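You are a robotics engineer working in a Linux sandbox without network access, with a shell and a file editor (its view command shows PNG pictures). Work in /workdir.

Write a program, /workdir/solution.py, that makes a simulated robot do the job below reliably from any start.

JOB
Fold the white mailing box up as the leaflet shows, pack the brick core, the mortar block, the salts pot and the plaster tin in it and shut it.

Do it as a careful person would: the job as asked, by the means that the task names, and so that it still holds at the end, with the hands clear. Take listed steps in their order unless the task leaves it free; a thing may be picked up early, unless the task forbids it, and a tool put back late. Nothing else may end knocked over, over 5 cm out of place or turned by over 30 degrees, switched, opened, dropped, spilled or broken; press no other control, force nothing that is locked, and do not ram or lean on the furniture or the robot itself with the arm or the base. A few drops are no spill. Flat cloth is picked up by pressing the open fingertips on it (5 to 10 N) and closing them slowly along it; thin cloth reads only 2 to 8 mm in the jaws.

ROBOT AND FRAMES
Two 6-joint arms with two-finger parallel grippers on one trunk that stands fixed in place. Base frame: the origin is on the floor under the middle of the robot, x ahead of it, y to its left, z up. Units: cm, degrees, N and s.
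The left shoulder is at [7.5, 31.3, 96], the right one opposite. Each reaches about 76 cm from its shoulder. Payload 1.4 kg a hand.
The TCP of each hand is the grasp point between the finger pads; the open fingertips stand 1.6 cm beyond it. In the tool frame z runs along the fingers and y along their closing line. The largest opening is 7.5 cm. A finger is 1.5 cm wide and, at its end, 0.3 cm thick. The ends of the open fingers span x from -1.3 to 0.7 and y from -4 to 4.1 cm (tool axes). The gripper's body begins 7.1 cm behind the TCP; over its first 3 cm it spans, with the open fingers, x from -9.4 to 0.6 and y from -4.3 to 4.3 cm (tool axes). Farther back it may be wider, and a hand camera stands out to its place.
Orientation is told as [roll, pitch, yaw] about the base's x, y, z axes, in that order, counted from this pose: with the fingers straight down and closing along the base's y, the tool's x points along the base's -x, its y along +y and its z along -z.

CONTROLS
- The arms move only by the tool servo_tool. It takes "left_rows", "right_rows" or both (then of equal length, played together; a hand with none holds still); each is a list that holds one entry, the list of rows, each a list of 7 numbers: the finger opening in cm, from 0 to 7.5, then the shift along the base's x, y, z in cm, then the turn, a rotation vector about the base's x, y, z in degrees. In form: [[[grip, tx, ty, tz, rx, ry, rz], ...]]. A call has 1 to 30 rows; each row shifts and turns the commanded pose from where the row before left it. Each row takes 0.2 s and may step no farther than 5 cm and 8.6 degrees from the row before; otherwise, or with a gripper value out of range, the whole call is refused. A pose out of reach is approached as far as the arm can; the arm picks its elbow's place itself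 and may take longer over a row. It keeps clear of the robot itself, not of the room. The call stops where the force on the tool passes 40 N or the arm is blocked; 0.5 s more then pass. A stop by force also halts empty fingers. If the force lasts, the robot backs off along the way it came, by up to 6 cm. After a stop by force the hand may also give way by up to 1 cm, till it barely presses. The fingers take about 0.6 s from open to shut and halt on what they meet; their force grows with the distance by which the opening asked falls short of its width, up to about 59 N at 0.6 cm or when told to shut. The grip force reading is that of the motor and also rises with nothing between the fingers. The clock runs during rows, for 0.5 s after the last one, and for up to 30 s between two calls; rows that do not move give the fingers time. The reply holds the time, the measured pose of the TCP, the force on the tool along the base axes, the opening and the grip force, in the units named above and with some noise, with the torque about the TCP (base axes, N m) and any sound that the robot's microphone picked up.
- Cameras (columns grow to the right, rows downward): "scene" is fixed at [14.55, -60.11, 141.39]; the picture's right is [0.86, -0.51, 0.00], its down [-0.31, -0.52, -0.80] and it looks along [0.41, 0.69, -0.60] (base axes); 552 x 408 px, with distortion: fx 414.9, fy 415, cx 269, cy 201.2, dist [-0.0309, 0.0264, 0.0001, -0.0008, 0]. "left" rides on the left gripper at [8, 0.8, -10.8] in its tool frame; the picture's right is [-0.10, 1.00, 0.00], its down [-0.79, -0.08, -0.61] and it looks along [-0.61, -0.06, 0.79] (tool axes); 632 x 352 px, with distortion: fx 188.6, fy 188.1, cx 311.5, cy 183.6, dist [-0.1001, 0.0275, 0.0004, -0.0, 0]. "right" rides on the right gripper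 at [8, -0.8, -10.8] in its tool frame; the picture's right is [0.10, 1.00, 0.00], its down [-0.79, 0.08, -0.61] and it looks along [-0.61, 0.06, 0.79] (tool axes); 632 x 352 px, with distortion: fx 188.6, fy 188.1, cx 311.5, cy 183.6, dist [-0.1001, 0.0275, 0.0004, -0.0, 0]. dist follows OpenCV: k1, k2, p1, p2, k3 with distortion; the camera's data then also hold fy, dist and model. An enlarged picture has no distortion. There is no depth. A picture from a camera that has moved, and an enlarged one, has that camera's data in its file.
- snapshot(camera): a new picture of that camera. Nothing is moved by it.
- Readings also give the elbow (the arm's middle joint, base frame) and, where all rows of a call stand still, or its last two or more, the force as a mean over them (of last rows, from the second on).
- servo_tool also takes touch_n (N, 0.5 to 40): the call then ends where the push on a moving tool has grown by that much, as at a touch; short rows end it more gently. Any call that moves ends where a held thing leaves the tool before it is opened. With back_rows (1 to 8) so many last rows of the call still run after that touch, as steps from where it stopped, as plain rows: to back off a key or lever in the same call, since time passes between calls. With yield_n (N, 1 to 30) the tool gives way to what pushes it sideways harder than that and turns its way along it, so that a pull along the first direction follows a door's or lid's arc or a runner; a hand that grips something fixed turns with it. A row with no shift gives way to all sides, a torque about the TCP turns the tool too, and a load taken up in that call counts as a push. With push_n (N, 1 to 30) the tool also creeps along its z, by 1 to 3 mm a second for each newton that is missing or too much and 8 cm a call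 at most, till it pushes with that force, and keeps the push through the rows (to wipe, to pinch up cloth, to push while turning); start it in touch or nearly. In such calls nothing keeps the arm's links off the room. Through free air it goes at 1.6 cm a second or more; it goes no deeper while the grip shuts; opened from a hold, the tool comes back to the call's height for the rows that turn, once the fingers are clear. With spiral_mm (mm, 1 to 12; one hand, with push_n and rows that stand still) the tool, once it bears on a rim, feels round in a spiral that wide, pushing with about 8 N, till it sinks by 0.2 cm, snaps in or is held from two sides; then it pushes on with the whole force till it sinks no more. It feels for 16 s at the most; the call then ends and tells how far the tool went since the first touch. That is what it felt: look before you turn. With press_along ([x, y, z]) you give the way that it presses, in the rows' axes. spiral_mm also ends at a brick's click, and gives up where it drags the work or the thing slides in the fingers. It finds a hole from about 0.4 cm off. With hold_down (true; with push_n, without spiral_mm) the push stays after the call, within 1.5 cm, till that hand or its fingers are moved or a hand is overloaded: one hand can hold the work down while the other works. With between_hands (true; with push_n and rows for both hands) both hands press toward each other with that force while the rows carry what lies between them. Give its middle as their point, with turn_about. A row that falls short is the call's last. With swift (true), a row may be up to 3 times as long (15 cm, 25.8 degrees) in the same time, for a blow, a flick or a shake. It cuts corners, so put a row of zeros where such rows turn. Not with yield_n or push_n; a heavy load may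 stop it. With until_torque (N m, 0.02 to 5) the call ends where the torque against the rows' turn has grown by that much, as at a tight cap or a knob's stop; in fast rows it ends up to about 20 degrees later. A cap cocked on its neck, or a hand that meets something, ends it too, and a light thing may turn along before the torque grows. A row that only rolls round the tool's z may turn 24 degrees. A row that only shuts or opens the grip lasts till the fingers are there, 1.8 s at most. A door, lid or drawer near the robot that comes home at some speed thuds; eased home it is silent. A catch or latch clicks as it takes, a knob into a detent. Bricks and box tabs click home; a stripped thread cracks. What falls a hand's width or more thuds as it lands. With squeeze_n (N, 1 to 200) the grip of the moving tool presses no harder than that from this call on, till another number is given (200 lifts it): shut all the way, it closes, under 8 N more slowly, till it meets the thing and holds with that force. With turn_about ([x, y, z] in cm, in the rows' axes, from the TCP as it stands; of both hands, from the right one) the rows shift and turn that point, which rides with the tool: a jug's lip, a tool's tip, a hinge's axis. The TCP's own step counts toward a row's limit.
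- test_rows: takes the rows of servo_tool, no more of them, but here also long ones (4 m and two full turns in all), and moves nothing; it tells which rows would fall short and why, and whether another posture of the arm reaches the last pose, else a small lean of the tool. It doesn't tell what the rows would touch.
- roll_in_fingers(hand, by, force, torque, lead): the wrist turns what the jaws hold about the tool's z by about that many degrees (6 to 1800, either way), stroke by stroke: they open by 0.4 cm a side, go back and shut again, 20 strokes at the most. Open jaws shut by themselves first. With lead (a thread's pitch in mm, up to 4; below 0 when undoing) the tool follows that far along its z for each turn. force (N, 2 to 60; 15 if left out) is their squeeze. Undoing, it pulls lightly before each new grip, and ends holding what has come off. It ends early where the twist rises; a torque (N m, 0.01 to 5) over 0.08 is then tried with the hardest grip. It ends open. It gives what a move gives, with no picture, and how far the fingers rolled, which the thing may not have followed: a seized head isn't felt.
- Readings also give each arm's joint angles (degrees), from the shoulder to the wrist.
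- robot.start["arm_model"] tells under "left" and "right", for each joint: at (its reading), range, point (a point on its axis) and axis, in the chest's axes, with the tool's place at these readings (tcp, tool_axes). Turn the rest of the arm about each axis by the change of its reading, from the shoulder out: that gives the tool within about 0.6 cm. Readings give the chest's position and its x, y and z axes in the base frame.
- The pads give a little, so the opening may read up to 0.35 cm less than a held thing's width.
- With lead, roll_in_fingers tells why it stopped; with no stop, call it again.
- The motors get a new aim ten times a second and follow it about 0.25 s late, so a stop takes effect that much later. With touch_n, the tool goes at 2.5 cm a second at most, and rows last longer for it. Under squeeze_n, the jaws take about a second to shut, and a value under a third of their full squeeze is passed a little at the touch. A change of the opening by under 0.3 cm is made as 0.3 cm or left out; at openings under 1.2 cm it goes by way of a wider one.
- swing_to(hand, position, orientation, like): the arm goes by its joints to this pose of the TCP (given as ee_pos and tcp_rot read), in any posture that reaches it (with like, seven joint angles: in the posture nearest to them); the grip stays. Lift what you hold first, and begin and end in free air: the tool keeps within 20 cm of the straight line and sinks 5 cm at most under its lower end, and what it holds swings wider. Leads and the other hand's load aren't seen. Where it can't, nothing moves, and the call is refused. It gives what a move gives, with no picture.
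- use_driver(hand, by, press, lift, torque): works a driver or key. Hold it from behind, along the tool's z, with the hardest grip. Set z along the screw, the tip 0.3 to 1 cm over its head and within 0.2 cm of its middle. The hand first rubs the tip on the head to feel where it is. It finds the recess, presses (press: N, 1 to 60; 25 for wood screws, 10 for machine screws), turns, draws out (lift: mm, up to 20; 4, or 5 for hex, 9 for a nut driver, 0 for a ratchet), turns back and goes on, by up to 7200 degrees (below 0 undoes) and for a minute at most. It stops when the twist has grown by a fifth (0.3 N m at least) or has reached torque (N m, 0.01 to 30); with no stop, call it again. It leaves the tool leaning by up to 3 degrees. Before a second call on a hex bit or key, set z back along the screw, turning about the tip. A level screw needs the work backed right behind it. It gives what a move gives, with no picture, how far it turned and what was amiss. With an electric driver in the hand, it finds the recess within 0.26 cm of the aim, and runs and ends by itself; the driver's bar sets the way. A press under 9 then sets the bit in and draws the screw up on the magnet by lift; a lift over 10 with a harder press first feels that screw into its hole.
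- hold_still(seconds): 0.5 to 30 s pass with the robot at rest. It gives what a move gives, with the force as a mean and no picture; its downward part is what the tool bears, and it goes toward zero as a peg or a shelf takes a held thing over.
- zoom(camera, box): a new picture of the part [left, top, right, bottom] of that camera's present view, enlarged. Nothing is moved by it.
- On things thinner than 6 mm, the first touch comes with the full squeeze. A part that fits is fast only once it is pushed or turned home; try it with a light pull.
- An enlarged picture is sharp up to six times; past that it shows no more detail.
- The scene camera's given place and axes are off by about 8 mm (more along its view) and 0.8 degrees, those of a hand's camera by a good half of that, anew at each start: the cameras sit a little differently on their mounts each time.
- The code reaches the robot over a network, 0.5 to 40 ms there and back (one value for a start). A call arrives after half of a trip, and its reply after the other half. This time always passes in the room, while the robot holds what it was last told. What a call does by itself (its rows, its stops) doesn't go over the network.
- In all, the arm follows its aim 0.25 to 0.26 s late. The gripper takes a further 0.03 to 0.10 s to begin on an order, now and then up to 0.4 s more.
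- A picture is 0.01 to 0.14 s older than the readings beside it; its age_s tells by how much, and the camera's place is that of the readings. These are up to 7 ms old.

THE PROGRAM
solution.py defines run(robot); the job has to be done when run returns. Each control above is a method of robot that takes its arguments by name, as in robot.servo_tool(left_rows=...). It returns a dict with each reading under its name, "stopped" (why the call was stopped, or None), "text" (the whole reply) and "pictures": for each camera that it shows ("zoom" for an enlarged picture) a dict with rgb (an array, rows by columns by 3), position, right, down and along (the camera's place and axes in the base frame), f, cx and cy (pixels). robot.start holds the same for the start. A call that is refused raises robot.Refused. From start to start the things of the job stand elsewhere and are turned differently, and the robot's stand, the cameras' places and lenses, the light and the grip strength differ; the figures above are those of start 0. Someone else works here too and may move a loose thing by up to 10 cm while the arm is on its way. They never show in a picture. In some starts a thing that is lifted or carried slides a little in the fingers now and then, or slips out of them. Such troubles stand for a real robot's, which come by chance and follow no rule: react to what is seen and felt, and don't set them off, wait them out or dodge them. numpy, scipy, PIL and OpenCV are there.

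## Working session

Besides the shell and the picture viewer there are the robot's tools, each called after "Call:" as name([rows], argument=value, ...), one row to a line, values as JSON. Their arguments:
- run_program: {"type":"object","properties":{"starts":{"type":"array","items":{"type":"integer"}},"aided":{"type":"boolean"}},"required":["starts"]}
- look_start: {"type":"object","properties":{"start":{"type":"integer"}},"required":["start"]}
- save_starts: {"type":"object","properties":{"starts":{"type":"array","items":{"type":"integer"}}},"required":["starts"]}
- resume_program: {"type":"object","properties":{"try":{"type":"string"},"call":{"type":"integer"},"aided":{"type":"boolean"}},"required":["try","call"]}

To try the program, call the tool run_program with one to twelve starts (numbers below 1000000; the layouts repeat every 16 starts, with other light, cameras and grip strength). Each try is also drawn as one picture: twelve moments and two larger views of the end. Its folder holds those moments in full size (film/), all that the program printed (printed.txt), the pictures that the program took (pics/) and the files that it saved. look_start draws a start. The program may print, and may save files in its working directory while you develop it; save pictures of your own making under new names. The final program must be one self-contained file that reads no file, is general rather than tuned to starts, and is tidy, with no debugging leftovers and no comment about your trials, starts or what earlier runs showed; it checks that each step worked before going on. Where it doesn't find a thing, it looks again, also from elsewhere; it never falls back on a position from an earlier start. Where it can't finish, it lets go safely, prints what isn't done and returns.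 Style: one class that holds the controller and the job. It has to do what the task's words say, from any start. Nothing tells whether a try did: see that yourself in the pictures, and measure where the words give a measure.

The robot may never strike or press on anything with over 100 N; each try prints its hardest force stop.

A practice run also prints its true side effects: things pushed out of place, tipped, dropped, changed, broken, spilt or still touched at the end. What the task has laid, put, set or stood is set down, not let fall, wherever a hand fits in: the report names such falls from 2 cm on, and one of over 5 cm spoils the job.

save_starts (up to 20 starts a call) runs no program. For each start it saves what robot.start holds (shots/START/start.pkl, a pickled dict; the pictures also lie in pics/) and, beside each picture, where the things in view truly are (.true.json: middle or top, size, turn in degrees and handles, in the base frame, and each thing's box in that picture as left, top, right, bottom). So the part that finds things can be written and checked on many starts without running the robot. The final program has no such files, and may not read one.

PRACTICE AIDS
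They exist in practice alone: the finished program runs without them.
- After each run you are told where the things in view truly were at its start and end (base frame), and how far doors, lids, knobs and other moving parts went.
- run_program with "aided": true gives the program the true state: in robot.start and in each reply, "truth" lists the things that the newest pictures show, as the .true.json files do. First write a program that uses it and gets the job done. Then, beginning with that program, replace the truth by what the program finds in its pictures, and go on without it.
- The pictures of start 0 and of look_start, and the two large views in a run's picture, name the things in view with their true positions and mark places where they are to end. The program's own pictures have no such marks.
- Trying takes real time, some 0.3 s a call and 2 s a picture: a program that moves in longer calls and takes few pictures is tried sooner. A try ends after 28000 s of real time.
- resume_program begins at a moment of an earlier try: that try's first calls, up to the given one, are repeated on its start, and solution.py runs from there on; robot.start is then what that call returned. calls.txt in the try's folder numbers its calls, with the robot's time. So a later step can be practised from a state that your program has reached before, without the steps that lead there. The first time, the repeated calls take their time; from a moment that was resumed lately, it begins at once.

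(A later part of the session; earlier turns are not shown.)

```bash
cd /workdir; cat src/a_head.py
```

```text
"""Folds the white mailing box, packs the four samples in it and shuts it.

One model holds the flat-pack box (a tree of hinged panels) and the errors of
both arms and all cameras. It is fitted to the card's outline in the pictures
after every step. Each step is a family of hand paths, from which a search
picks the one that keeps farthest from all limits and obstacles.

Units are cm, degrees and N. On the flat card, u runs across the side walls
and v towards the lid.
"""
from collections import namedtuple

import cv2
import numpy as np
from scipy.ndimage import map_coordinates
from scipy.spatial.transform import Rotation

HANDS = ("left", "right")
OTHER = {"left": "right", "right": "left"}
X, Y, UP = np.eye(3)
NONE = np.zeros(3)
TABLE = 74.0


# ---------------------------------------------------------------- geometry

def vec(*parts):
    return np.stack(np.broadcast_arrays(*parts), -1).astype(float)


def times(amount, direction):
    return np.asarray(amount, float)[..., None] * direction


def dot(a, b):
    return np.einsum("...i,...i->...", a, b)


def length(v):
    return np.sqrt(dot(v, v))


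def unit(v):
    return v / (length(v)[..., None] + 1e-12)


def sin(angle):
    return np.sin(np.radians(angle))


def cos(angle):
    return np.cos(np.radians(angle))


def atan(y, x):
    return np.degrees(np.arctan2(y, x))


def turn(axis, angle=1.0):
    """Rotation matrices for the rotation vectors axis * angle."""
    w = np.radians(times(angle, np.asarray(axis, float)))
    return Rotation.from_rotvec(w.reshape(-1, 3)).as_matrix().reshape(w.shape + (3,))


def rotvec(R):
    w = Rotation.from_matrix(R.reshape(-1, 3, 3)).as_rotvec()
    return np.degrees(w).reshape(R.shape[:-1])


def apply(R, v):
    return np.einsum("...ij,...j->...i", R, v)


def inverse(R):
    return np.swapaxes(R, -1, -2)


def axes(x, y, z):
    return np.stack(np.broadcast_arrays(x, y, z), -1)


# ---------------------------------------------------------------- the arms

DOWN = np.diag([-1.0, 1.0, -1.0])
MOUNT = {"left": np.array([6.0, 30.0, 96.0]), "right": np.array([6.0, -30.0, 96.0])}
SHOULDER, UPPER, FORE, CRANK, WRIST, HAND, OFFSET = 2.0, 26.4, 25.23, 13.77, 7.37, 16.65, 4.4
LOWEST = np.array([-148.0, -88.0, 18.0, -88.0, -88.0, -118.0])
HIGHEST = np.array([148.0, 118.0, 175.0, 88.0, 88.0, 118.0])
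SERVO_GIVE = np.degrees(0.01 / np.array([80, 80, 80, 10, 10, 10]))  # degrees per N cm
LINK_GIVE = np.array([0, 0.0007, 0.0014, 0.004, 0.0055, 0])
FRICTION = np.array([0.3, 0.78, 0.55, 0.45, 0.5, 0.4])  # how far a joint trails its aim
TIP = 1.6
OPEN = 7.5


def arm_links(hand, q):
    """Origins and axes of upper arm, forearm, wrist and tool, and the joints' points and axes."""
    swing, lift, elbow, pitch, yaw, roll = np.moveaxis(q, -1, 0)
    out = vec(cos(swing), sin(swing), 0)
    side = np.cross(UP, out)
    upper, fore, wrist, across = (
        times(sin(a), out) + times(cos(a), UP)
        for a in (lift, lift + elbow - CRANK, lift + elbow + pitch, lift + elbow + pitch - 90))
    at_shoulder = MOUNT[hand] + SHOULDER * out
    at_elbow = at_shoulder + UPPER * upper
    at_wrist = at_elbow + FORE * fore
    at_hand = at_wrist + WRIST * wrist
    z = times(cos(yaw), wrist) + times(sin(yaw), side)
    x = times(-cos(roll), across) + times(sin(roll), np.cross(across, z))
    origins = np.stack([at_shoulder, at_elbow, at_wrist, at_hand + HAND * z + OFFSET * x], -2)
    frames = [axes(a, side, np.cross(a, side)) for a in (upper, fore, wrist)]
    frames = np.stack(frames + [axes(x, np.cross(z, x), z)], -3)
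    points = np.stack([MOUNT[hand] + 0 * out, at_shoulder, at_elbow, at_wrist, at_hand, at_hand], -2)
    return origins, frames, points, np.stack([UP + 0 * out, side, side, side, across, z], -2)


def tool_pose(hand, q):
    origins, frames = arm_links(hand, q)[:2]
    return origins[..., 3, :], frames[..., 3, :, :]


def arm_joints(hand, p, R):
    """Joint angles for a tool pose. Beyond reach, the elbow angle runs past straight."""
    x, z = R[..., 0], R[..., 2]
    at_hand = p - HAND * z - OFFSET * x - MOUNT[hand]
    swing = atan(at_hand[..., 1], at_hand[..., 0])
    out = vec(cos(swing), sin(swing), 0)
    lean = atan(dot(z, out), -z[..., 2])
    yaw = np.degrees(np.arcsin(np.clip(dot(z, np.cross(UP, out)), -1, 1)))
    across = times(cos(lean), out) + times(sin(lean), UP)
    roll = atan(dot(x, np.cross(across, z)), -dot(x, across))
    ahead = dot(at_hand, out) - SHOULDER - WRIST * sin(lean)
    above = at_hand[..., 2] + WRIST * cos(lean)
    span = np.hypot(ahead, above)
    bend = np.degrees(np.arccos(np.clip((span ** 2 - UPPER ** 2 - FORE ** 2) / (2 * UPPER * FORE), -1, 1)))
    lift = atan(ahead, above) - atan(FORE * sin(bend), UPPER + FORE * cos(bend))
    elbow = bend + CRANK - 3 * np.maximum(span - UPPER - FORE, 0)
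    return vec(swing, lift, elbow, 180 - lean - lift - elbow, yaw, roll)


def joint_load(hand, q, force):
    """Joint torques with which the fingertips push with this force."""
    origins, frames, points, hinges = arm_links(hand, q)
    tip = origins[..., 3, :] + TIP * frames[..., 3, :, 2]
    return dot(np.cross(hinges, tip[..., None, :] - points), force[..., None, :])


def own_weight(hand, q):
    """Torques that the arm's weight puts on its joints 2 to 5, in about N m."""
    origins, _, points, hinges = arm_links(hand, q)
    ends = np.concatenate([points[..., 1:5, :], origins[..., 3:, :]], -2)
    centres = (ends[..., :-1, :] + ends[..., 1:, :]) / 2
    masses = np.triu(np.tile([0.14, 0.1, 0.08, 0.07], (4, 1)))
    levers = masses @ centres - masses.sum(1)[:, None] * points[..., 1:5, :]
    return dot(np.cross(levers, -UP), hinges[..., 1:5, :])


def arm_balls():
    """Balls that fill the arm: link, x, y, z, radius and the way that they move as the jaws open."""
    rods = [(0, (6, 0, 0), (26, 0, 0), 4.6, 4), (1, (1, 0, 6), (26, 0, -1), 3.7, 7),
            (2, (1.7, 0, -2.3), (7.2, 0, 6.6), 3.5, 3), (2, (0, -1.8, 0.4), (0, 1.8, 0.4), 3.4, 2),
            (3, (-4.4, 0, -17), (-4.4, 0, -11), 3.0, 3), (3, (4, 0, -11.5), (9.3, 0, -11.9), 1.9, 3)]
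    rods += [(3, (x, -4.8, -8.2), (x, 4.8, -8.2), 1.5, 5) for x in (-8.2, -4.4, -0.6)]
    balls = [(link, *at, r, 0) for link, a, b, r, n in rods for at in np.linspace(a, b, n)]
    slices = [(-5.8, -8.4, 1.2, 4), (-4, -5.4, 0.9, 4), (-2.6, -4.0, 0.62, 4), (-1.4, -3.0, 0.42, 4),
              (-0.3, -2.1, 0.28, 3), (0.6, -1.35, 0.2, 3), (1.45, -0.5, 0.15, 2)]
    balls += [(3, x, jaw * r, z, r, jaw) for z, heel, r, n in slices
              for x in np.linspace(0.65 - r, heel, n) for jaw in (1, -1)]
    return np.array(balls)


BALLS = arm_balls()
LINK, RADIUS = BALLS[:, 0].astype(int), BALLS[:, 4]
FROM_TIP = np.where(LINK == 3, np.minimum(TIP - BALLS[:, 3], 14), 14)
CAMERA_BALLS = (LINK == 3) & (BALLS[:, 1] > 3)
BULK = (RADIUS > 0.8) | (FROM_TIP < 0.5)

# A pose of one hand, the force that it is to push with, its speed in cm a
# row, and the state of the box with the panels that the fingers may touch.
Way = namedtuple("Way", "p R gap force step box touch", defaults=(0.0, NONE, 3.0, None, ()))


# ---------------------------------------------------------------- the box

HALF = 0.14  # of the card's thickness
Panel = namedtuple("Panel", "parent hinge outward outline")


def box_panels():
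    def whole(half):
        return half + [(-u, v) for u, v in half[::-1]]

    panels = {
        "tilt+": Panel(None, (10.15, 0), (-1, 0), []),
        "tilt-": Panel("tilt+", (-10.15, 0), (1, 0), []),
        "base": Panel("tilt-", (0, 0), (0, 1), whole([(10.15, -7.67), (10.15, 7.67)])),
        "front": Panel("base", (0, -7.67), (0, -1), whole([(10.25, -13.15), (10.25, -7.67)])),
        "top": Panel("front", (0, -13.15), (0, -1), whole([(9.83, -13.78), (9.85, -13.15)])),
        "inner": Panel("top", (0, -13.78), (0, -1), whole(
            [(3.85, -19.1), (4.1, -19.4), (7.1, -19.4), (7.35, -19.1), (9.55, -19.1), (9.83, -13.78)])),
        "back": Panel("base", (0, 7.67), (0, 1), whole([(10.15, 7.67), (10.15, 13.17)])),
        "lid": Panel("back", (0, 13.17), (0, 1), whole([(9.77, 13.17), (9.77, 27.46)])),
        "flap": Panel("lid", (0, 27.46), (0, 1), whole([(9.2, 27.46), (8.05, 32.25)])),
    }
    for tag, s in (("+", 1), ("-", -1)):
        wall = [(10.15, -7.4), (15.62, -7.4), (15.62, 7.3), (10.15, 7.3)]
        ear = [(10.5, 7.3), (15.41, 7.3), (15.41, 11.3), (14.42, 13.3), (10.5, 13.3)]
        wing = [(9.77, 13.8), (10.6, 14), (11.5, 14.55), (12.5, 15.65), (13.5, 17.15),
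                (14.35, 18.95), (14.35, 25.05), (9.77, 26.85)]
        panels["side" + tag] = Panel("base", (10.15 * s, 0), (s, 0), [(u * s, v) for u, v in wall])
        panels["wing" + tag] = Panel("lid", (9.77 * s, 22), (s, 0), [(u * s, v) for u, v in wing])
        for end, t in (("front", -1), ("back", 1)):
            panels[end + " ear" + tag] = Panel("side" + tag, (12.95 * s, 7.3 * t), (0, t),
                                               [(u * s, v * t) for u, v in ear])
    return panels


PANELS = box_panels()
NAMES = list(PANELS)
CARD = [k for k, name in enumerate(NAMES) if PANELS[name].outline]
# The state of the box: x, y, z, two small tilts, its heading and then each crease's angle.
CREASE = {name: 6 + k for k, name in enumerate(NAMES)}


def box_frames(box):
    """Axes and origin of each panel: they map a point of the flat card into the room."""
    placed = {None: (turn(UP, box[5]) @ turn([box[3], box[4], 0]), box[:3])}
    for name, panel in PANELS.items():
        R, origin = placed[panel.parent]
        hinge = np.array([*panel.hinge, 0])
        fold = turn(np.cross([*panel.outward, 0], UP), box[CREASE[name]])
        placed[name] = R @ fold, origin + R @ (hinge - fold @ hinge)
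    return np.array([placed[n][0] for n in NAMES]), np.array([placed[n][1] for n in NAMES])


def card_tables():
    """Points along all panel edges, a map of the flat card, and which crease moves which panel."""
    points, outward, owner = [], [], []
    chart = np.full((600, 400), -1, np.int16)
    for k in CARD:
        corners = np.array(PANELS[NAMES[k]].outline)
        cv2.fillPoly(chart, [np.int32(np.round((corners + (20, 24)) * 10))], k)
        for a, b in zip(corners, np.roll(corners, -1, 0)):
            normal = unit(np.cross([*(b - a), 0], UP))
            normal *= np.sign(normal[:2] @ (a + b - 2 * corners.mean(0)))
            count = int(length(b - a) / 0.45)
            for i in range(count):
                points.append([*(a + (b - a) * (i + 0.5) / count), 0])
                outward.append(normal)
                owner.append(k)
    moves = np.eye(len(NAMES), dtype=bool)
    for k, name in enumerate(NAMES):
        if PANELS[name].parent:
            moves[k] |= moves[NAMES.index(PANELS[name].parent)]
    return np.array(points), np.array(outward), np.array(owner), chart, moves


EDGE_POINTS, EDGE_OUTWARD, EDGE_OWNER, CHART, MOVES = card_tables()
BOUNDS = {k: (np.array([*np.min(PANELS[NAMES[k]].outline, 0), -HALF]),
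              np.array([*np.max(PANELS[NAMES[k]].outline, 0), HALF])) for k in CARD}

# The estimated state. Of an arm: joint offsets, its mount, the sag of its links, its camera's mount.
ARM = {"left": slice(0, 22), "right": slice(22, 44)}
SCENE, BOX = slice(44, 50), slice(50, 56 + len(NAMES))
ARM_MEAN = [0] * 10 + [-0.6, 0] + [0.06, 0.2, 0.6, 0.9] + [0] * 6
ARM_SPREAD = [2.5] * 6 + [0.5] * 6 + [0.15, 0.25, 0.6, 0.6] + [0.35] * 3 + [0.5] * 3


# ---------------------------------------------------------------- cameras

def project(picture, position, R, points):
    """Pixels of points for a camera at this pose. Points far off its axis get a pixel outside."""
    local = (points - position) @ R
    ahead = local[..., 2] > 0.42 * length(local)
    depth = np.where(ahead, local[..., 2], 1e3)
    x, y = local[..., 0] / depth, local[..., 1] / depth
    k1, k2, p1, p2, k3 = picture.get("dist", np.zeros(5))
    r2 = x * x + y * y
    scale = 1 + r2 * (k1 + r2 * (k2 + r2 * k3))
    column = picture["cx"] + picture["f"] * (x * scale + 2 * p1 * x * y + p2 * (r2 + 2 * x * x))
    row = picture["cy"] + picture.get("fy", picture["f"]) * (y * scale + p1 * (r2 + 2 * y * y) + 2 * p2 * x * y)
    return np.where(ahead[..., None], vec(column, row), -1e4)


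def sample(image, pixels):
    return map_coordinates(image, [pixels[..., 1], pixels[..., 0]], order=1, cval=np.nan)


def stated_pose(picture):
    R = axes(picture["right"], picture["down"], picture["along"])
    return np.asarray(picture["position"], float), Rotation.from_matrix(R).as_matrix()


def cast(frames, eye, rays):
    """The panel that each ray meets first (-1 for none) and how far away."""
    met, nearest = np.full(rays.shape[:-1], -1), np.full(rays.shape[:-1], np.inf)
    for k in CARD:
        start, along = (eye - frames[1][k]) @ frames[0][k], rays @ frames[0][k]
        far = -start[2] / (along[..., 2] + 1e-12)
        at = np.clip(np.round((start[:2] + times(far, along[..., :2]) + (20, 24)) * 10), 0, (399, 599)).astype(int)
        hit = (CHART[at[..., 1], at[..., 0]] == k) & (far > 0) & (far < nearest)
        met[hit], nearest[hit] = k, far[hit]
    return met, nearest


def unease(slack):
    """Below 1 while there is room to spare, and rising steeply when there is none."""
    short = np.minimum(slack, 0)
    return np.exp(-np.maximum(slack, 0)) - short + short ** 2 / 2


class Setback(Exception):
    """A step went wrong in a way that a new look and a new try may mend."""
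```

```bash
cd /workdir; cat src/b_ctrl.py
```

```text
class BoxPacker:
    """Moves the arms, keeps track of the box and does the job."""

    def __init__(self, robot):
        self.robot = robot
        self.reading = robot.start
        self.random = np.random.default_rng(0)
        self.state = np.zeros(BOX.stop)
        self.state[:44] = ARM_MEAN * 2
        self.state[BOX][:3] = 45, 0, TABLE + HALF
        self.spread = np.diag(np.square(ARM_SPREAD * 2 + [0.8] * 6 + [0.01] * (6 + len(NAMES))))
        self.aim, self.lead, self.now, self.camera_mount = {}, {}, {}, {}
        self.holding = {hand: False for hand in HANDS}
        self.carried = {hand: 0.0 for hand in HANDS}
        self.things = {}
        self.leaflet = 200.0
        for hand in HANDS:
            p, R = self.read_pose(hand)
            eye, view = stated_pose(robot.start["pictures"][hand])
            self.camera_mount[hand] = R.T @ (eye - p), R.T @ view
            self.take_up(hand, p, R)

    # ------------------------------------------------------------ arm model

    def read_pose(self, hand):
        R = Rotation.from_euler("xyz", self.reading[hand + "_tcp_rot"], degrees=True).as_matrix()
        return np.array(self.reading[hand + "_ee_pos"], float), R @ DOWN

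    def read_joints(self, hand):
        return arm_joints(hand, *self.read_pose(hand))

    def joint_error(self, hand, q, errors):
        sag = np.zeros(np.broadcast_shapes(q.shape, errors[..., :6].shape))
        sag[..., 1:5] = errors[..., 12:16] * own_weight(hand, q)
        return errors[..., :6] + sag

    def true_links(self, hand, q, errors=None):
        """Where the links really are when the joints read q."""
        errors = self.state[ARM[hand]] if errors is None else errors
        origins, frames = arm_links(hand, q + self.joint_error(hand, q, errors))[:2]
        tilt = turn(errors[..., None, 9:12])
        return apply(tilt, origins - MOUNT[hand]) + MOUNT[hand] + errors[..., None, 6:9], tilt @ frames

    def true_pose(self, hand, q=None, errors=None):
        origins, frames = self.true_links(hand, self.read_joints(hand) if q is None else q, errors)
        return origins[..., 3, :], frames[..., 3, :, :]

    def joints_for(self, hand, p, R, force=NONE):
        """The readings at which the tool truly has this pose, and the aim that adds the force."""
        errors = self.state[ARM[hand]]
        untilt = turn(-errors[9:12])
        q = arm_joints(hand, apply(untilt, p - errors[6:9] - MOUNT[hand]) + MOUNT[hand], untilt @ R)
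        load = joint_load(hand, q, force)
        q = q - self.joint_error(hand, q - errors[:6], errors) + LINK_GIVE * load
        return q, q + SERVO_GIVE * load

    @staticmethod
    def balls(links, gap, which=slice(None)):
        origins, frames = links[:2]
        local = BALLS[which, 1:4] + times(times(gap, BALLS[which, 5] / 2), Y)
        return origins[..., LINK[which], :] + apply(frames[..., LINK[which], :, :], local)

    # ------------------------------------------------------------ moving

    def take_up(self, hand, p, R):
        """Start counting from this commanded pose."""
        self.aim[hand] = p, R
        self.lead[hand] = np.zeros(6)
        gap = min(self.reading[hand + "_finger_gap"], OPEN)
        self.now[hand] = Way(*self.true_pose(hand, arm_joints(hand, p, R)), gap)
        self.holding[hand] = False

    def send(self, aims, **options):
        """Play (joint aim, opening) rows for one or both hands."""
        count = max(len(rows) for rows in aims.values())
        played = {hand: [] for hand in aims}
        for i in range(count):
            steps = {}
            for hand, rows in aims.items():
                q, gap = rows[min(i, len(rows) - 1)]
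                (p0, R0), (p1, R1) = self.aim[hand], tool_pose(hand, q)
                self.aim[hand] = p1, R1
                steps[hand] = float(np.clip(gap, 0, OPEN)), p1 - p0, rotvec(R1 @ R0.T)
            parts = int(max(max(length(d) / 4.95, length(w) / 8.55) for _, d, w in steps.values())) + 1
            for hand, (gap, d, w) in steps.items():
                played[hand] += [[gap, *(d / parts).tolist(), *(w / parts).tolist()]] * parts
        for first in range(0, len(played[hand]), 30):
            self.reading = self.robot.servo_tool(
                **{hand + "_rows": [rows[first:first + 30]] for hand, rows in played.items()}, **options)
            stopped = self.reading["stopped"]
            if stopped:
                meant = {hand: [(arm_joints(hand, *self.aim[hand]), self.now[hand].gap)] for hand in HANDS}
                self.aim = {hand: self.read_pose(hand) for hand in HANDS}
                if "left the tool" in stopped:
                    return self.send(meant, **options)
            if stopped or "out of reach" in self.reading["text"]:
                self.recover(list(aims))
                raise Setback("the arm stopped: " + (stopped or "out of reach"))

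    def recover(self, hands):
        """After a stop the commanded pose is unknown: rise clear and set it anew."""
        for hand in hands:
            gap = self.now[hand].gap if self.carried[hand] else min(self.reading[hand + "_finger_gap"], OPEN)
            back = unit(UP - self.read_pose(hand)[1][:, 2]) * 2
            self.reading = self.robot.servo_tool(**{hand + "_rows": [[[gap, *back.tolist(), 0, 0, 0]] * 4]})
            p, R = self.read_pose(hand)
            try:
                angles = Rotation.from_matrix(R @ DOWN).as_euler("xyz", degrees=True)
                self.reading = self.robot.swing_to(hand=hand, position=p.tolist(), orientation=angles.tolist(),
                                                   like=list(self.reading[hand + "_joint angles"]))
            except self.robot.Refused:
                pass
            self.take_up(hand, p, R)
            self.now[hand] = self.now[hand]._replace(gap=gap)

    def with_lead(self, hand, q, aim, gaps):
        """Rows whose aims run ahead of the joints by what friction holds them back."""
        rows = []
        for change, target, gap in zip(np.diff(q, axis=0), aim[1:], gaps[1:]):
            self.lead[hand] = np.clip(self.lead[hand] + 3 * change, -FRICTION, FRICTION)
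            rows.append((target + self.lead[hand], gap))
        return rows

    def follow(self, paths, **options):
        """Take each hand through its ways on straight lines."""
        aims = {}
        for hand, ways in paths.items():
            dense = [self.now[hand]]
            for b in ways:
                a = dense[-1]
                w = rotvec(b.R @ a.R.T)
                count = int(max(length(b.p - a.p) / b.step, length(w) / min(2.5 * b.step + 1.5, 7),
                                length(b.force - a.force) / 3, abs(b.gap - a.gap) / (1.2 * b.step))) + 1
                dense += [Way(a.p + t * (b.p - a.p), turn(w, t) @ a.R, a.gap + t * (b.gap - a.gap),
                              a.force + t * (b.force - a.force)) for t in np.arange(1, count + 1) / count]
            p, R, gaps, force = (np.array([way[i] for way in dense]) for i in range(4))
            aims[hand] = self.with_lead(hand, *self.joints_for(hand, p, R, force), gaps)
            self.now[hand] = ways[-1]
        self.send(aims, **options)

    def miss(self, hand):
        """How far the fingertips are from where they were sent."""
        way, q = self.now[hand], self.read_joints(hand)
        p, R = self.true_pose(hand, q - LINK_GIVE * joint_load(hand, q, way.force))
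        return p + TIP * R[:, 2] - way.p - TIP * way.R[:, 2]

    def felt(self, hand):
        """The force with which the fingertips push, from how far the joints trail their aims."""
        q = self.read_joints(hand)
        trail = (arm_joints(hand, *self.aim[hand]) - self.lead[hand] - q) / FRICTION
        per_newton = joint_load(hand, q, np.eye(3)) * SERVO_GIVE / FRICTION
        return np.linalg.lstsq(per_newton.T, trail, rcond=None)[0]

    def settle(self, hand, tolerance=0.12):
        """In free air, nudge the joints that friction has left short."""
        way = self.now[hand]
        q = self.joints_for(hand, way.p, way.R)[0]
        for _ in range(4):
            if length(self.miss(hand)) < tolerance:
                return
            reading = self.read_joints(hand)
            error, strain = q - reading, arm_joints(hand, *self.aim[hand]) - reading
            push = np.sign(error) * np.clip(strain * np.sign(error), 0.8 * FRICTION, 1.8 * FRICTION)
            self.lead[hand] = np.where(np.abs(error) > 0.06, push, 0.5 * strain)
            self.send({hand: [(q + self.lead[hand], way.gap)] * 2})

    def travel(self, hand, way):
        """Go to a pose in free air, by the joints and round whatever is in the way."""
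        start = self.joints_for(hand, self.now[hand].p, self.now[hand].R)[0]
        goal = self.joints_for(hand, way.p, way.R)[0]
        gaps = self.now[hand].gap, way.gap
        t = np.linspace(0, 1, 16)

        def route(bends, t):
            bulges = np.stack([np.sin(np.pi * t) ** 0.8 * (1 - t), np.sin(np.pi * t) ** 0.8 * t], -1)
            return start + times(t, goal - start) + 2 * np.nan_to_num(bulges) @ bends

        def cost(a):
            bends = np.stack(list(a.values()), -1).reshape(-1, 2, 6)
            q = route(bends, t)
            strain, balls = self.strain(hand, q, q, np.interp(t, (0, 1), gaps), [way._replace(box=None, touch=())])
            each = strain + self.crowding(balls, self.present_balls(OTHER[hand]))
            ends = np.interp(t, (0, 0.2, 0.8, 1), (each[0, 0], 0, 0, each[0, -1]))
            return np.maximum(each - ends, 0).max(1) + 0.002 * length(bends).sum(1)

        ranges = {(i, j): (-r, r) for i in range(2) for j, r in enumerate((25, 35, 35, 40, 40, 30))}
        best = {name: np.zeros(1) for name in ranges}
        if cost(best)[0] > 0.45:
            worst, best = self.search(cost, ranges, count=150, rounds=5, first=best)
            if worst > 1.6:
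                raise Setback("no free way for the %s hand" % hand)
        bends = np.reshape(list(best.values()), (2, 6))
        fine = np.linspace(0, 1, 60)
        p, R = tool_pose(hand, route(bends, fine))
        rows = np.maximum(length(np.diff(p, axis=0)) / 4.2, length(rotvec(R[1:] @ inverse(R[:-1]))) / 7.5)
        done = np.append(0, np.cumsum(rows + 1e-6))
        count = int(done[-1]) + 1
        marks = np.append(np.arange(count) / count, 1 - np.array([0.45, 0.15, 0]) / count) * done[-1]
        t = np.interp(marks, done, fine)
        q = route(bends, t)
        self.now[hand] = way
        self.send({hand: self.with_lead(hand, q, q, np.interp(t, (0, 1), gaps))})

    # ------------------------------------------------------------ planning

    @property
    def box(self):
        return self.state[BOX]

    def folded(self, **angles):
        """The state of the box with some creases at other angles."""
        box = self.box.copy()
        for name, angle in angles.items():
            box[CREASE[name]] = angle
        return box

    def present_balls(self, hand):
        way = self.now[hand]
        q, aim = self.joints_for(hand, way.p, way.R, way.force)
        return np.stack([self.balls(links, way.gap, BULK)
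                         for links in (self.true_links(hand, q), arm_links(hand, aim))])[:, None, None]

    @staticmethod
    def crowding(a, b):
        """How close the arms come, truly and as the controller sees them."""
        a, b = a.astype(np.float32), b.astype(np.float32)
        square = dot(a, a)[..., :, None] + dot(b, b)[..., None, :] - 2 * a @ inverse(b)
        radius = RADIUS[BULK].astype(np.float32)
        gap = (np.sqrt(np.abs(square)) - radius - radius[:, None]).min((0, -2, -1))
        return unease((gap - 1.2) / 1.2)

    def strain(self, hand, q, aim, gap, ways):
        """For each candidate and way, how near the arm comes to its limits and to the things."""
        balls = self.balls(self.true_links(hand, q), gap)
        aimed = self.balls(arm_links(hand, aim), gap, BULK)
        radius = RADIUS + np.where(FROM_TIP < 1, self.carried[hand], 0)
        margin, scale = 0.15 + 0.05 * FROM_TIP, 0.25 + 0.05 * FROM_TIP
        x, z = balls[..., 0], balls[..., 2]
        total = unease(np.minimum(np.minimum(aim, q) - LOWEST, HIGHEST - np.maximum(aim, q)).min(-1) / 4 - 0.3)
        body = vec(np.maximum(aimed[..., 0] - 16.1, 0), np.maximum(aimed[..., 2] - 88, 0))
        pole = vec(np.maximum(aimed[..., 0] - 9, 0), np.maximum(np.abs(aimed[..., 1]) - 9, 0))
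        total += unease((np.minimum(length(body), length(pole)) - RADIUS[BULK]).min(-1) / 1.2 - 1)
        total += unease(((z - TABLE - RADIUS - margin) / scale)[..., FROM_TIP > 1.5].min(-1))
        before_leaflet = np.maximum(self.leaflet + 0.2 * (z - TABLE) - x, z - TABLE - 32)
        total += unease(((before_leaflet - radius - margin) / scale).min(-1) - 0.5)
        for place in self.things.values():
            total += unease(((length(balls - place) - 3 - radius - margin) / scale).min(-1))
        near = LINK > 0
        for i, way in enumerate(ways):
            column = slice(None) if len(ways) == 1 else slice(i, i + 1)
            R, origin = box_frames(self.box if way.box is None else way.box)
            points, slack = balls[:, column][..., near, :], 9.0
            for k in CARD:
                low, high = BOUNDS[k]
                if R[k][2, 2] > 0.995 and origin[k][2] < TABLE + 1:
                    continue
                local = (points - origin[k]) @ R[k]
                room = (length(local - np.clip(local, low, high)) - (radius + margin)[near]) / scale[near]
                if NAMES[k] in way.touch:
                    room = room[..., FROM_TIP[near] > 5]
                slack = np.minimum(slack, room.min(-1))
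            total[:, column] += unease(slack)
        return total, np.stack([balls[..., BULK, :], aimed])

    def judge(self, hand, ways, count):
        p, R, gap, force = (np.stack([np.broadcast_to(way[i], (count,) + shape) for way in ways], 1)
                            for i, shape in enumerate([(3,), (3, 3), (), (3,)]))
        strain, balls = self.strain(hand, *self.joints_for(hand, p, R, force), gap, ways)
        return strain.max(1), balls

    def search(self, cost, ranges, count=250, rounds=5, first=None):
        """The cheapest setting of some parameters, by sampling ever closer round the best ones."""
        low, high = np.array(list(ranges.values()), float).T
        tried = self.random.uniform(low, high, (count, len(low)))
        if first is not None:
            tried *= self.random.uniform(0, 1, (count, 1))
            tried[0] = np.ravel(list(first.values()))
        costs = cost(dict(zip(ranges, tried.T)))
        for i in range(rounds - 1):
            keep = np.argsort(costs)[:max(4, 24 >> i)]
            parents = tried[self.random.choice(keep, count)]
            fresh = np.clip(parents + self.random.normal(size=parents.shape) * (high - low) * 0.16 * 0.65 ** i,
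                            low, high)
            tried = np.vstack([tried[keep], fresh])
            costs = np.append(costs[keep], cost(dict(zip(ranges, fresh.T))))
        return costs.min(), dict(zip(ranges, tried[costs.argmin()]))

    def choose(self, roles, count=250):
        """Settings for {hand: (build, ranges)}. build(settings) gives the ways and a dislike for them."""
        def own(settings, hand):
            return {name: value for (owner, name), value in settings.items() if owner == hand}

        def cost(settings):
            size = len(next(iter(settings.values())))
            total, balls = 0, {}
            for hand, (build, _) in roles.items():
                ways, dislike = build(own(settings, hand))
                if len(ways) > 6:
                    ways = [ways[int(round(i))] for i in np.linspace(0, len(ways) - 3, 5)] + ways[-1:]
                strain, balls[hand] = self.judge(hand, ways, size)
                total = total + strain + dislike
            first, second = sorted((balls[h] if h in balls else self.present_balls(h) for h in HANDS),
                                   key=lambda b: b.shape[2])
            if len(roles) == 2 or self.holding[OTHER[next(iter(roles))]]:
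                total = total + self.crowding(first[:, :, -1:], second).max(1)
            return total

        ranges = {(hand, name): span for hand, (_, spans) in roles.items() for name, span in spans.items()}
        worst, best = self.search(cost, ranges, count)
        return worst, {hand: own(best, hand) for hand in roles}
```

```bash
cd /workdir; cat src/c_see.py; cat src/z_dev.py
```

```text
    # ------------------------------------------------------------ seeing

    def photograph(self, camera):
        if camera == "scene":
            picture = self.robot.snapshot(camera=camera)["pictures"][camera]
        else:
            picture = self.robot.snapshot(camera=camera)["pictures"][camera]
        return self.prepare(camera, picture)

    def prepare(self, camera, picture):
        """A picture with its whiteness and the arms' readings at that time."""
        picture = dict(picture, camera=camera, joints={hand: self.read_joints(hand) for hand in HANDS},
                       gaps={hand: self.reading[hand + "_finger_gap"] for hand in HANDS}, shake=0.3)
        picture["white"] = cv2.GaussianBlur(np.log(picture["rgb"].min(2).astype(np.float32) + 20), (0, 0), 0.8)
        if camera in HANDS:
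            (eye, view), (at, axis) = stated_pose(picture), self.camera_mount[camera]
            R = view @ axis.T
            q = arm_joints(camera, eye - R @ at, R)
            picture["joints"][camera] = q - LINK_GIVE * joint_load(camera, q, self.now[camera].force)
            picture["shake"] = 1 + length(self.now[camera].force) / 5
        return picture

    def camera_pose(self, picture, state=None):
        state = self.state if state is None else state
        camera = picture["camera"]
        if camera == "scene":
            eye, view = stated_pose(picture)
            return eye + state[..., SCENE][..., :3], turn(state[..., SCENE][..., 3:]) @ view
        errors = state[..., ARM[camera]]
        p, R = self.true_pose(camera, picture["joints"][camera], errors)
        at, axis = self.camera_mount[camera]
        return p + apply(R, at + errors[..., 16:19]), R @ turn(errors[..., 19:22]) @ axis

    def behind_arms(self, picture, eye, rays):
        """Which rays pass through or close by an arm."""
        hidden = np.zeros(rays.shape[:-1], bool)
        for hand in HANDS:
            balls = self.balls(self.true_links(hand, picture["joints"][hand]), picture["gaps"][hand]) - eye
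            own = hand == picture["camera"]
            shown = (LINK == 3) & ~CAMERA_BALLS & (FROM_TIP < 12) if own else LINK >= 0
            radius = RADIUS[shown] + (0.7 if own else 1.0 + 0.06 * FROM_TIP[shown])
            along = np.maximum(rays @ balls[shown].T, 0)
            hidden |= (dot(balls[shown], balls[shown]) - along ** 2 < radius ** 2).any(-1)
        return hidden

    def silhouette(self, picture, eye, view, frames):
        """Points of the box's outline that the picture shows, their outward directions, panels and cm a pixel."""
        R = frames[0][EDGE_OWNER]
        points = apply(R, EDGE_POINTS) + frames[1][EDGE_OWNER]
        outward, normal = apply(R, EDGE_OUTWARD), R[:, :, 2]
        away = unit(np.cross(np.cross(outward, normal), points - eye))
        away *= np.sign(dot(away, outward))[:, None]
        points = points + times(HALF * np.tanh(5 * dot(away, normal)), normal)
        pixels = project(picture, eye, view, points)
        size = 0.05 / (length(project(picture, eye, view, points + 0.05 * away) - pixels) + 1e-9)
        height, width = picture["white"].shape
        keep = (pixels > 4).all(1) & (pixels < (width - 5, height - 5)).all(1) & (size < 1)
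        points, away, owner, size = points[keep], away[keep], EDGE_OWNER[keep], size[keep]
        keep = ~self.behind_arms(picture, eye, unit(points - eye))
        for offset, on_card in ((2 * size + 0.2, False), (-1.5 * size - 0.15, True)):
            keep &= (cast(frames, eye, unit(points + times(offset, away) - eye))[0] >= 0) == on_card
        return points[keep], away[keep], owner[keep], size[keep]

    def edge_rows(self, picture, state, jolt, spread, shrink):
        """Find the outline near where the state puts it: offsets, their slopes in the state, reach, panels."""
        steps = np.vstack([state, state + 1e-3 * np.eye(len(state))[:BOX.start]])
        eyes, views = self.camera_pose(picture, steps)
        spins = np.vstack([np.radians(rotvec(views[1:] @ views[0].T)) / 1e-3, np.zeros((3, 3)), np.radians(np.eye(3))])
        shifts = np.vstack([(eyes[1:] - eyes[0]) / 1e-3, np.eye(3), np.zeros((3, 3))])
        eye, view = eyes[0] + jolt[:3], turn(jolt[3:]) @ views[0]
        frames = box_frames(state[BOX])
        points, away, owner, size = self.silhouette(picture, eye, view, frames)
        by_camera = -(away @ shifts.T + np.cross(points - eye, away) @ spins.T)
        hinges = apply(frames[0], np.array([[*p.hinge, 0] for p in PANELS.values()])) + frames[1]
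        folds = apply(frames[0], np.cross([[*p.outward, 0] for p in PANELS.values()], UP))
        whole = turn(UP, state[BOX][5])
        by_pose = np.radians(np.cross(points - state[BOX][:3], away) @ whole)
        by_crease = np.radians(dot(np.cross(folds, points[:, None] - hinges), away[:, None])) * MOVES[owner]
        slopes = np.hstack([by_camera[:, :-6], away, by_pose, by_crease, by_camera[:, -6:]])
        doubt = np.sqrt(dot(slopes[:, :-6] @ spread, slopes[:, :-6])) / size
        reach = np.maximum(np.minimum(2.5 * doubt, 36) * shrink, 3)
        marks = np.linspace(-1, 1, 49) * reach[:, None]
        lines = points[:, None] + times(marks * size[:, None], away[:, None])
        half = times(np.maximum(0.7, reach / 20) * size, away)[:, None]
        drop = np.nan_to_num(sample(picture["white"], project(picture, eye, view, lines - half))
                             - sample(picture["white"], project(picture, eye, view, lines + half)))
        drop[self.behind_arms(picture, eye, unit(lines[:, ::4] - eye)).repeat(4, 1)[:, :49]] = 0
        best = (drop * np.exp(-0.5 * np.linspace(-1, 1, 49) ** 2)).argmax(1)
        rows = np.arange(len(best))
        found = (drop[rows, best] > 0.08) & (best > 0) & (best < 48)
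        return marks[rows, best] * size, slopes, reach, size, found, owner

    def fit(self, pictures):
        """Refine the whole state on the card's outline. Gives, by panel, how much was in view and how much matched."""
        count = len(self.state)
        size_all = count + 6 * len(pictures)
        prior = np.zeros((size_all, size_all))
        prior[:count, :count] = np.linalg.inv(self.spread)
        jolts = np.concatenate([p["shake"] * np.array([0.07] * 3 + [0.15] * 3) for p in pictures])
        prior[count:, count:] = np.diag(jolts ** -2.0)
        change = np.zeros(size_all)
        for shrink in (1, 1, 0.7, 0.5, 0.35, 0.25, 0.15, 0.1, 0, 0):
            parts = []
            for i, picture in enumerate(pictures):
                own = slice(count + 6 * i, count + 6 * i + 6)
                offset, slopes, *rest = self.edge_rows(picture, self.state + change[:count], change[own],
                                                       self.spread, shrink)
                wide = np.zeros((len(offset), size_all))
                wide[:, :count], wide[:, own] = slopes[:, :count], slopes[:, count:]
                parts.append((offset, wide, *rest))
            offset, slopes, reach, size, found, owner = (np.concatenate(part) for part in zip(*parts))
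            noise = np.hypot(reach * size / 5, 0.05)
            step = np.zeros(size_all)
            for _ in range(5):
                weight = found / (1 + ((offset - slopes @ step) / noise) ** 2) / (2.5 * noise) ** 2
                known = prior + slopes.T @ (slopes * weight[:, None])
                step = np.linalg.solve(known, slopes.T @ (weight * offset) - prior @ change)
            change += step
        matched = found & (np.abs(offset - slopes @ step) < 1.2 * size + 0.1)
        tally = np.array([np.bincount(owner, weights, len(NAMES)) for weights in (None, matched)], float)
        return self.state + change[:count], np.linalg.inv(known)[:count, :count], tally

    def doubt(self, shift=0.0, heading=0.0, **creases):
        """Admit that the box may have slid, turned or folded."""
        for index, amount in [(0, shift), (1, shift), (5, heading)] + [(CREASE[n], a) for n, a in creases.items()]:
            self.spread[BOX.start + index, BOX.start + index] += amount ** 2

    def expect(self, index, value, doubt):
        """Set one value of the box's state anew, given by its index or its crease's name."""
        i = BOX.start + CREASE.get(index, index)
        self.state[i] = value
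        self.spread[i, :] = self.spread[:, i] = 0
        self.spread[i, i] = doubt ** 2



# ================= development harness =================
import os, pickle, time, traceback, sys
from PIL import Image
np.set_printoptions(precision=2, suppress=True, linewidth=220)
import types
_m = types.ModuleType('solmod'); sys.modules['solmod'] = _m; _m.Way = Way; Way.__module__ = 'solmod'
def LOG(*a):
    if 'runs' in os.getcwd():
        with open('log.txt', 'a') as f: print(*a, file=f)
    else: print(*a)
def START(): return int(os.getcwd().split('start')[-1].split('_')[0]) if 'runs' in os.getcwd() else int(os.environ.get('START', 0))
def VAR(): return START() // 16
PART = {'front wall': 'front', 'wall top': 'top', 'inner wall': 'inner', 'back wall': 'back', 'lid': 'lid', 'lid flap': 'flap'}
for _w, _t in (('right', '+'), ('left', '-')):
    PART.update({_w + ' side': 'side' + _t, _w + ' front ear': 'front ear' + _t, _w + ' back ear': 'back ear' + _t, _w + ' lid wing': 'wing' + _t})
SHORT = {n: n.replace('front ear', 'fe').replace('back ear', 'be').replace('side', 's').replace('wing', 'w').replace('tilt', 't') for n in NAMES}
class Proxy:
    def __init__(s, r, calls=0):
        s.r = r; s.start = r.start; s.Refused = r.Refused; s.calls = calls; s.moves = 0; s.truth = {}; s.fresh = set(); s.absorb(r.start)
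    def absorb(s, rep):
        T = rep.get('truth') or []
        if isinstance(T, dict): T = T['things']
        T = {t['name'].replace('white mailing box ', ''): t for t in T}
        s.age = {**s.__dict__.get('age', {}), **{k: s.moves for k in T}}
        s.truth.update(T); s.fresh = set(T)
    def __getattr__(s, n):
        def f(**k):
            s.calls += 1; s.moves += n not in ('snapshot', 'zoom'); rep = getattr(s.r, n)(**k); s.absorb(rep)
            for l in rep.get('text', '').split('\n'):
                if any(w in l.lower() for w in ('sound', 'heard', 'click', 'thud', 'out of reach', 'left the')): LOG('   ##', l[-160:])
            if rep.get('stopped'): LOG('   ## stopped', rep['stopped'])
            return rep
        return f
    def angles(s): return {PART[k]: t['now'] for k, t in s.truth.items() if k in PART and s.age.get(k) == s.moves}
    def text(s, full=False):
        b = s.truth.get('white mailing box')
        if not b: return ''
        now = {SHORT[PART[k]]: round(t['now']) for k, t in sorted(s.truth.items()) if k in PART}; now['at'] = '%.1f,%.1f,%.0f/%s' % (*b['centre'][:2], b['yaw'], b['tilt'])
        old = s.__dict__.setdefault('shown', {k: 0 for k in SHORT.values()})
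        new = {k: v for k, v in now.items() if full and v or (v != old.get(k) if k == 'at' else abs(v - old.get(k, 0)) > 1)}; old.update(new)
        return ' '.join(f'{k}={v}' for k, v in new.items())
class Dev(BoxPacker):
    cheat = True
    def note(s, *a):
        if a[0] == 'plan' and a[2] < 3 and not CONFIG.get('verbose'): a = a[:3]
        def f(x):
            if isinstance(x, dict): return '{' + ' '.join(f'{k}:{f(v)}' for k, v in x.items()) + '}'
            return f'{x:.1f}' if isinstance(x, float) else str(x)
        LOG(' ', *map(f, a))
    def follow(s, paths, **k):
        super().follow(paths, **k)
        for h in paths:
            s.last = h
            if s.quiet: continue
            if s.now[h].step >= 2 and not s.now[h].force.any() and length(s.miss(h)) < 0.7:
                t = s.robot.text()
                if t: LOG(f" c{s.robot.calls} {h[0]} |", t)
                continue
            LOG(f" c{s.robot.calls} {h[0]} z{(lambda p, R: p[2] + TIP * R[2, 2] - TABLE)(*s.true_pose(h)):.1f}", *np.round(turn(UP, -s.box[5]) @ s.miss(h), 1), 'F', *np.round(turn(UP, -s.box[5]) @ s.felt(h), 1), *(['g', s.reading[h + '_finger_gap']] if s.now[h].gap else []), '|', s.robot.text())
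    def send(s, aims, **k):
        try: return super().send(aims, **k)
        finally: s.record()
    def record(s):
        box = s.box.copy()
        for k, t in s.robot.truth.items():
            if k in PART: box[CREASE[PART[k]]] = t['now']
        rec = dict(call=s.robot.calls, box=box, truth=dict(s.robot.truth), hands={})
        for h in HANDS:
            q = s.read_joints(h); F = s.felt(h)
            rec['hands'][h] = (*s.true_pose(h, q - LINK_GIVE * joint_load(h, q, F)), s.reading[h + '_finger_gap'], F, s.now[h].p, s.now[h].R, s.now[h].gap)
        if 'runs' in os.getcwd():
            with open('rec.pkl', 'ab') as f: pickle.dump(rec, f)
    def dwell(s, t):
        super().dwell(t)
        if t or s.quiet: LOG(f' c{s.robot.calls} held', *np.round(s.miss(s.last), 1), s.robot.text())
    quiet = False
    def bend(s, *a, **k):
        s.quiet = not CONFIG.get('verbose')
        try: super().bend(*a, **k)
        finally: s.quiet = False
        LOG(f' c{s.robot.calls} rest', s.robot.text())
    def find_card(s):
        if not s.cheat: return super().find_card()
        s.robot.snapshot(camera='scene'); b = s.robot.truth['white mailing box']
        s.expect(0, b['centre'][0], 1); s.expect(1, b['centre'][1], 1); s.expect(5, b['yaw'], 2); s.leaflet = b['centre'][0] + 20
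        s.look(('scene',))
    def fit(s, pictures):
        r = super().fit(pictures)
        if CONFIG.get('dump') and len(pictures) > 1:
            pickle.dump((pictures, s.state, s.spread, s.camera_mount, r, dict(s.robot.truth), s.robot.angles()), open(f'fit{s.robot.calls:03d}.pkl', 'wb'))
        return r
    def look(s, *a, **k):
        t = super().look(*a, **k); T = s.robot.angles()
        bad = {n: v for n, v in T.items() if abs(v - s.box[CREASE[n]]) > 3}
        if bad: LOG(f" c{s.robot.calls} look {int(t[1].sum())}/{int(t[0].sum())}", *np.round(s.box[[0, 1, 5]], 1), s.robot.text(), '| OFF' if bad else '', ' '.join(f'{SHORT[n]}={s.box[CREASE[n]]:.0f}({v:.0f})' for n, v in bad.items()))
        if s.cheat:
            for n, v in bad.items(): s.expect(n, v, 1)
            for n, t_ in s.robot.truth.items():
                if n in ('brick core', 'mortar block', 'salts pot', 'plaster tin'): s.things[n] = np.array(t_['centre'])
        return t
def run(robot):
    first = 0; job = None
    src = CONFIG.get('resume', {}); src = src.get(START()) if isinstance(src, dict) else src
    if src and robot.start.get('clock', 0) > 0.01:
        calls, D, first = pickle.load(open(f'/workdir/runs/{src}.pkl', 'rb'))
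        job = Dev.__new__(Dev); job.__dict__.update(D); job.robot = Proxy(robot, calls); job.robot.truth = {**job.old_truth, **job.robot.truth}
    else: job = Dev(Proxy(robot))
    job.cheat = CONFIG.get('cheat', True)
    steps = job.steps()
    for i in range(first, min(len(steps), CONFIG.get('until', 99))):
        LOG(f'== {i} {getattr(steps[i], "__name__", "")} call {job.robot.calls}'); t = time.time()
        try: steps[i]()
        except Exception: LOG(traceback.format_exc()[-300:]); break
        job.old_truth = job.robot.truth
        pickle.dump((job.robot.calls, {k: v for k, v in job.__dict__.items() if k != 'robot'}, i + 1), open(f'state{i + 1}.pkl', 'wb'))
    LOG(f'== end call {job.robot.calls}', job.robot.text(True))
def hold(s, t):
    while t > 0: s.reading = s.robot.hold_still(seconds=min(t, 30)); t -= 30
def sync(s):
    s.robot.snapshot(camera='scene')
    for n, v in s.robot.angles().items(): s.expect(n, v, 1)
def exp3(s):
    for h in HANDS: s.let_go(h)
    sync(s)
    roll, crest = s.rolling(), s.cresting(30)
    cost, st, B = min((s.choose({h: roll, OTHER[h]: crest}, 500) + (h,) for h in HANDS), key=lambda o: o[0]); A = OTHER[B]
    LOG('plan', cost, B); s.note(st)
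    s.team = A, B, st
    hand, ways = s.team_up((roll[0], {k: (v, v) for k, v in st[B].items()}), s.pressing("base", (-4, 4), (2, 5), 19, 6))
    assert hand == B
    s.quiet = False
    BoxPacker.bend(s, B, ways + ways[-1:] * 0, size=1, leave=False)
    s.follow({B: [ways[-3]._replace(gap=0, force=NONE)]}); s.holding[B] = ways[-2:]; s.pinch = ways[-3]
def exp4(s):
    sync(s); side = 'side-'
    for top in (14, 24):
        hand, ways = s.team_up(s.pushing(side, 5.47, (-5, 5), 133, 18, 1.5), s.pressing("base", (0, 5), (-3.5, 3.5), 15, 6))
        BoxPacker.bend(s, hand, ways, leave=False)
        middle, along, out, inner = s.hinge(side); W = ways[-3]
        for f in np.arange(4, top + 1, 2.5 if top < 20 else 4):
            t = min(133 + f * 1.2, 156)
            s.follow({hand: [W._replace(p=W.p + 4 * (out(t) - out(133)), force=f * inner(t + 8))] * 2})
        s.dwell(12)
        s.follow({hand: [W]}); s.follow({hand: ways[-2:]}); sync(s)
_steps = Dev.steps
def _st(s):
    L = _steps(s)
    for i, n in sorted(CONFIG.get('swap', {}).items()): L[i:i + 1] = [lambda n=n: globals()[n](s)]
    return L
Dev.steps = _st
```

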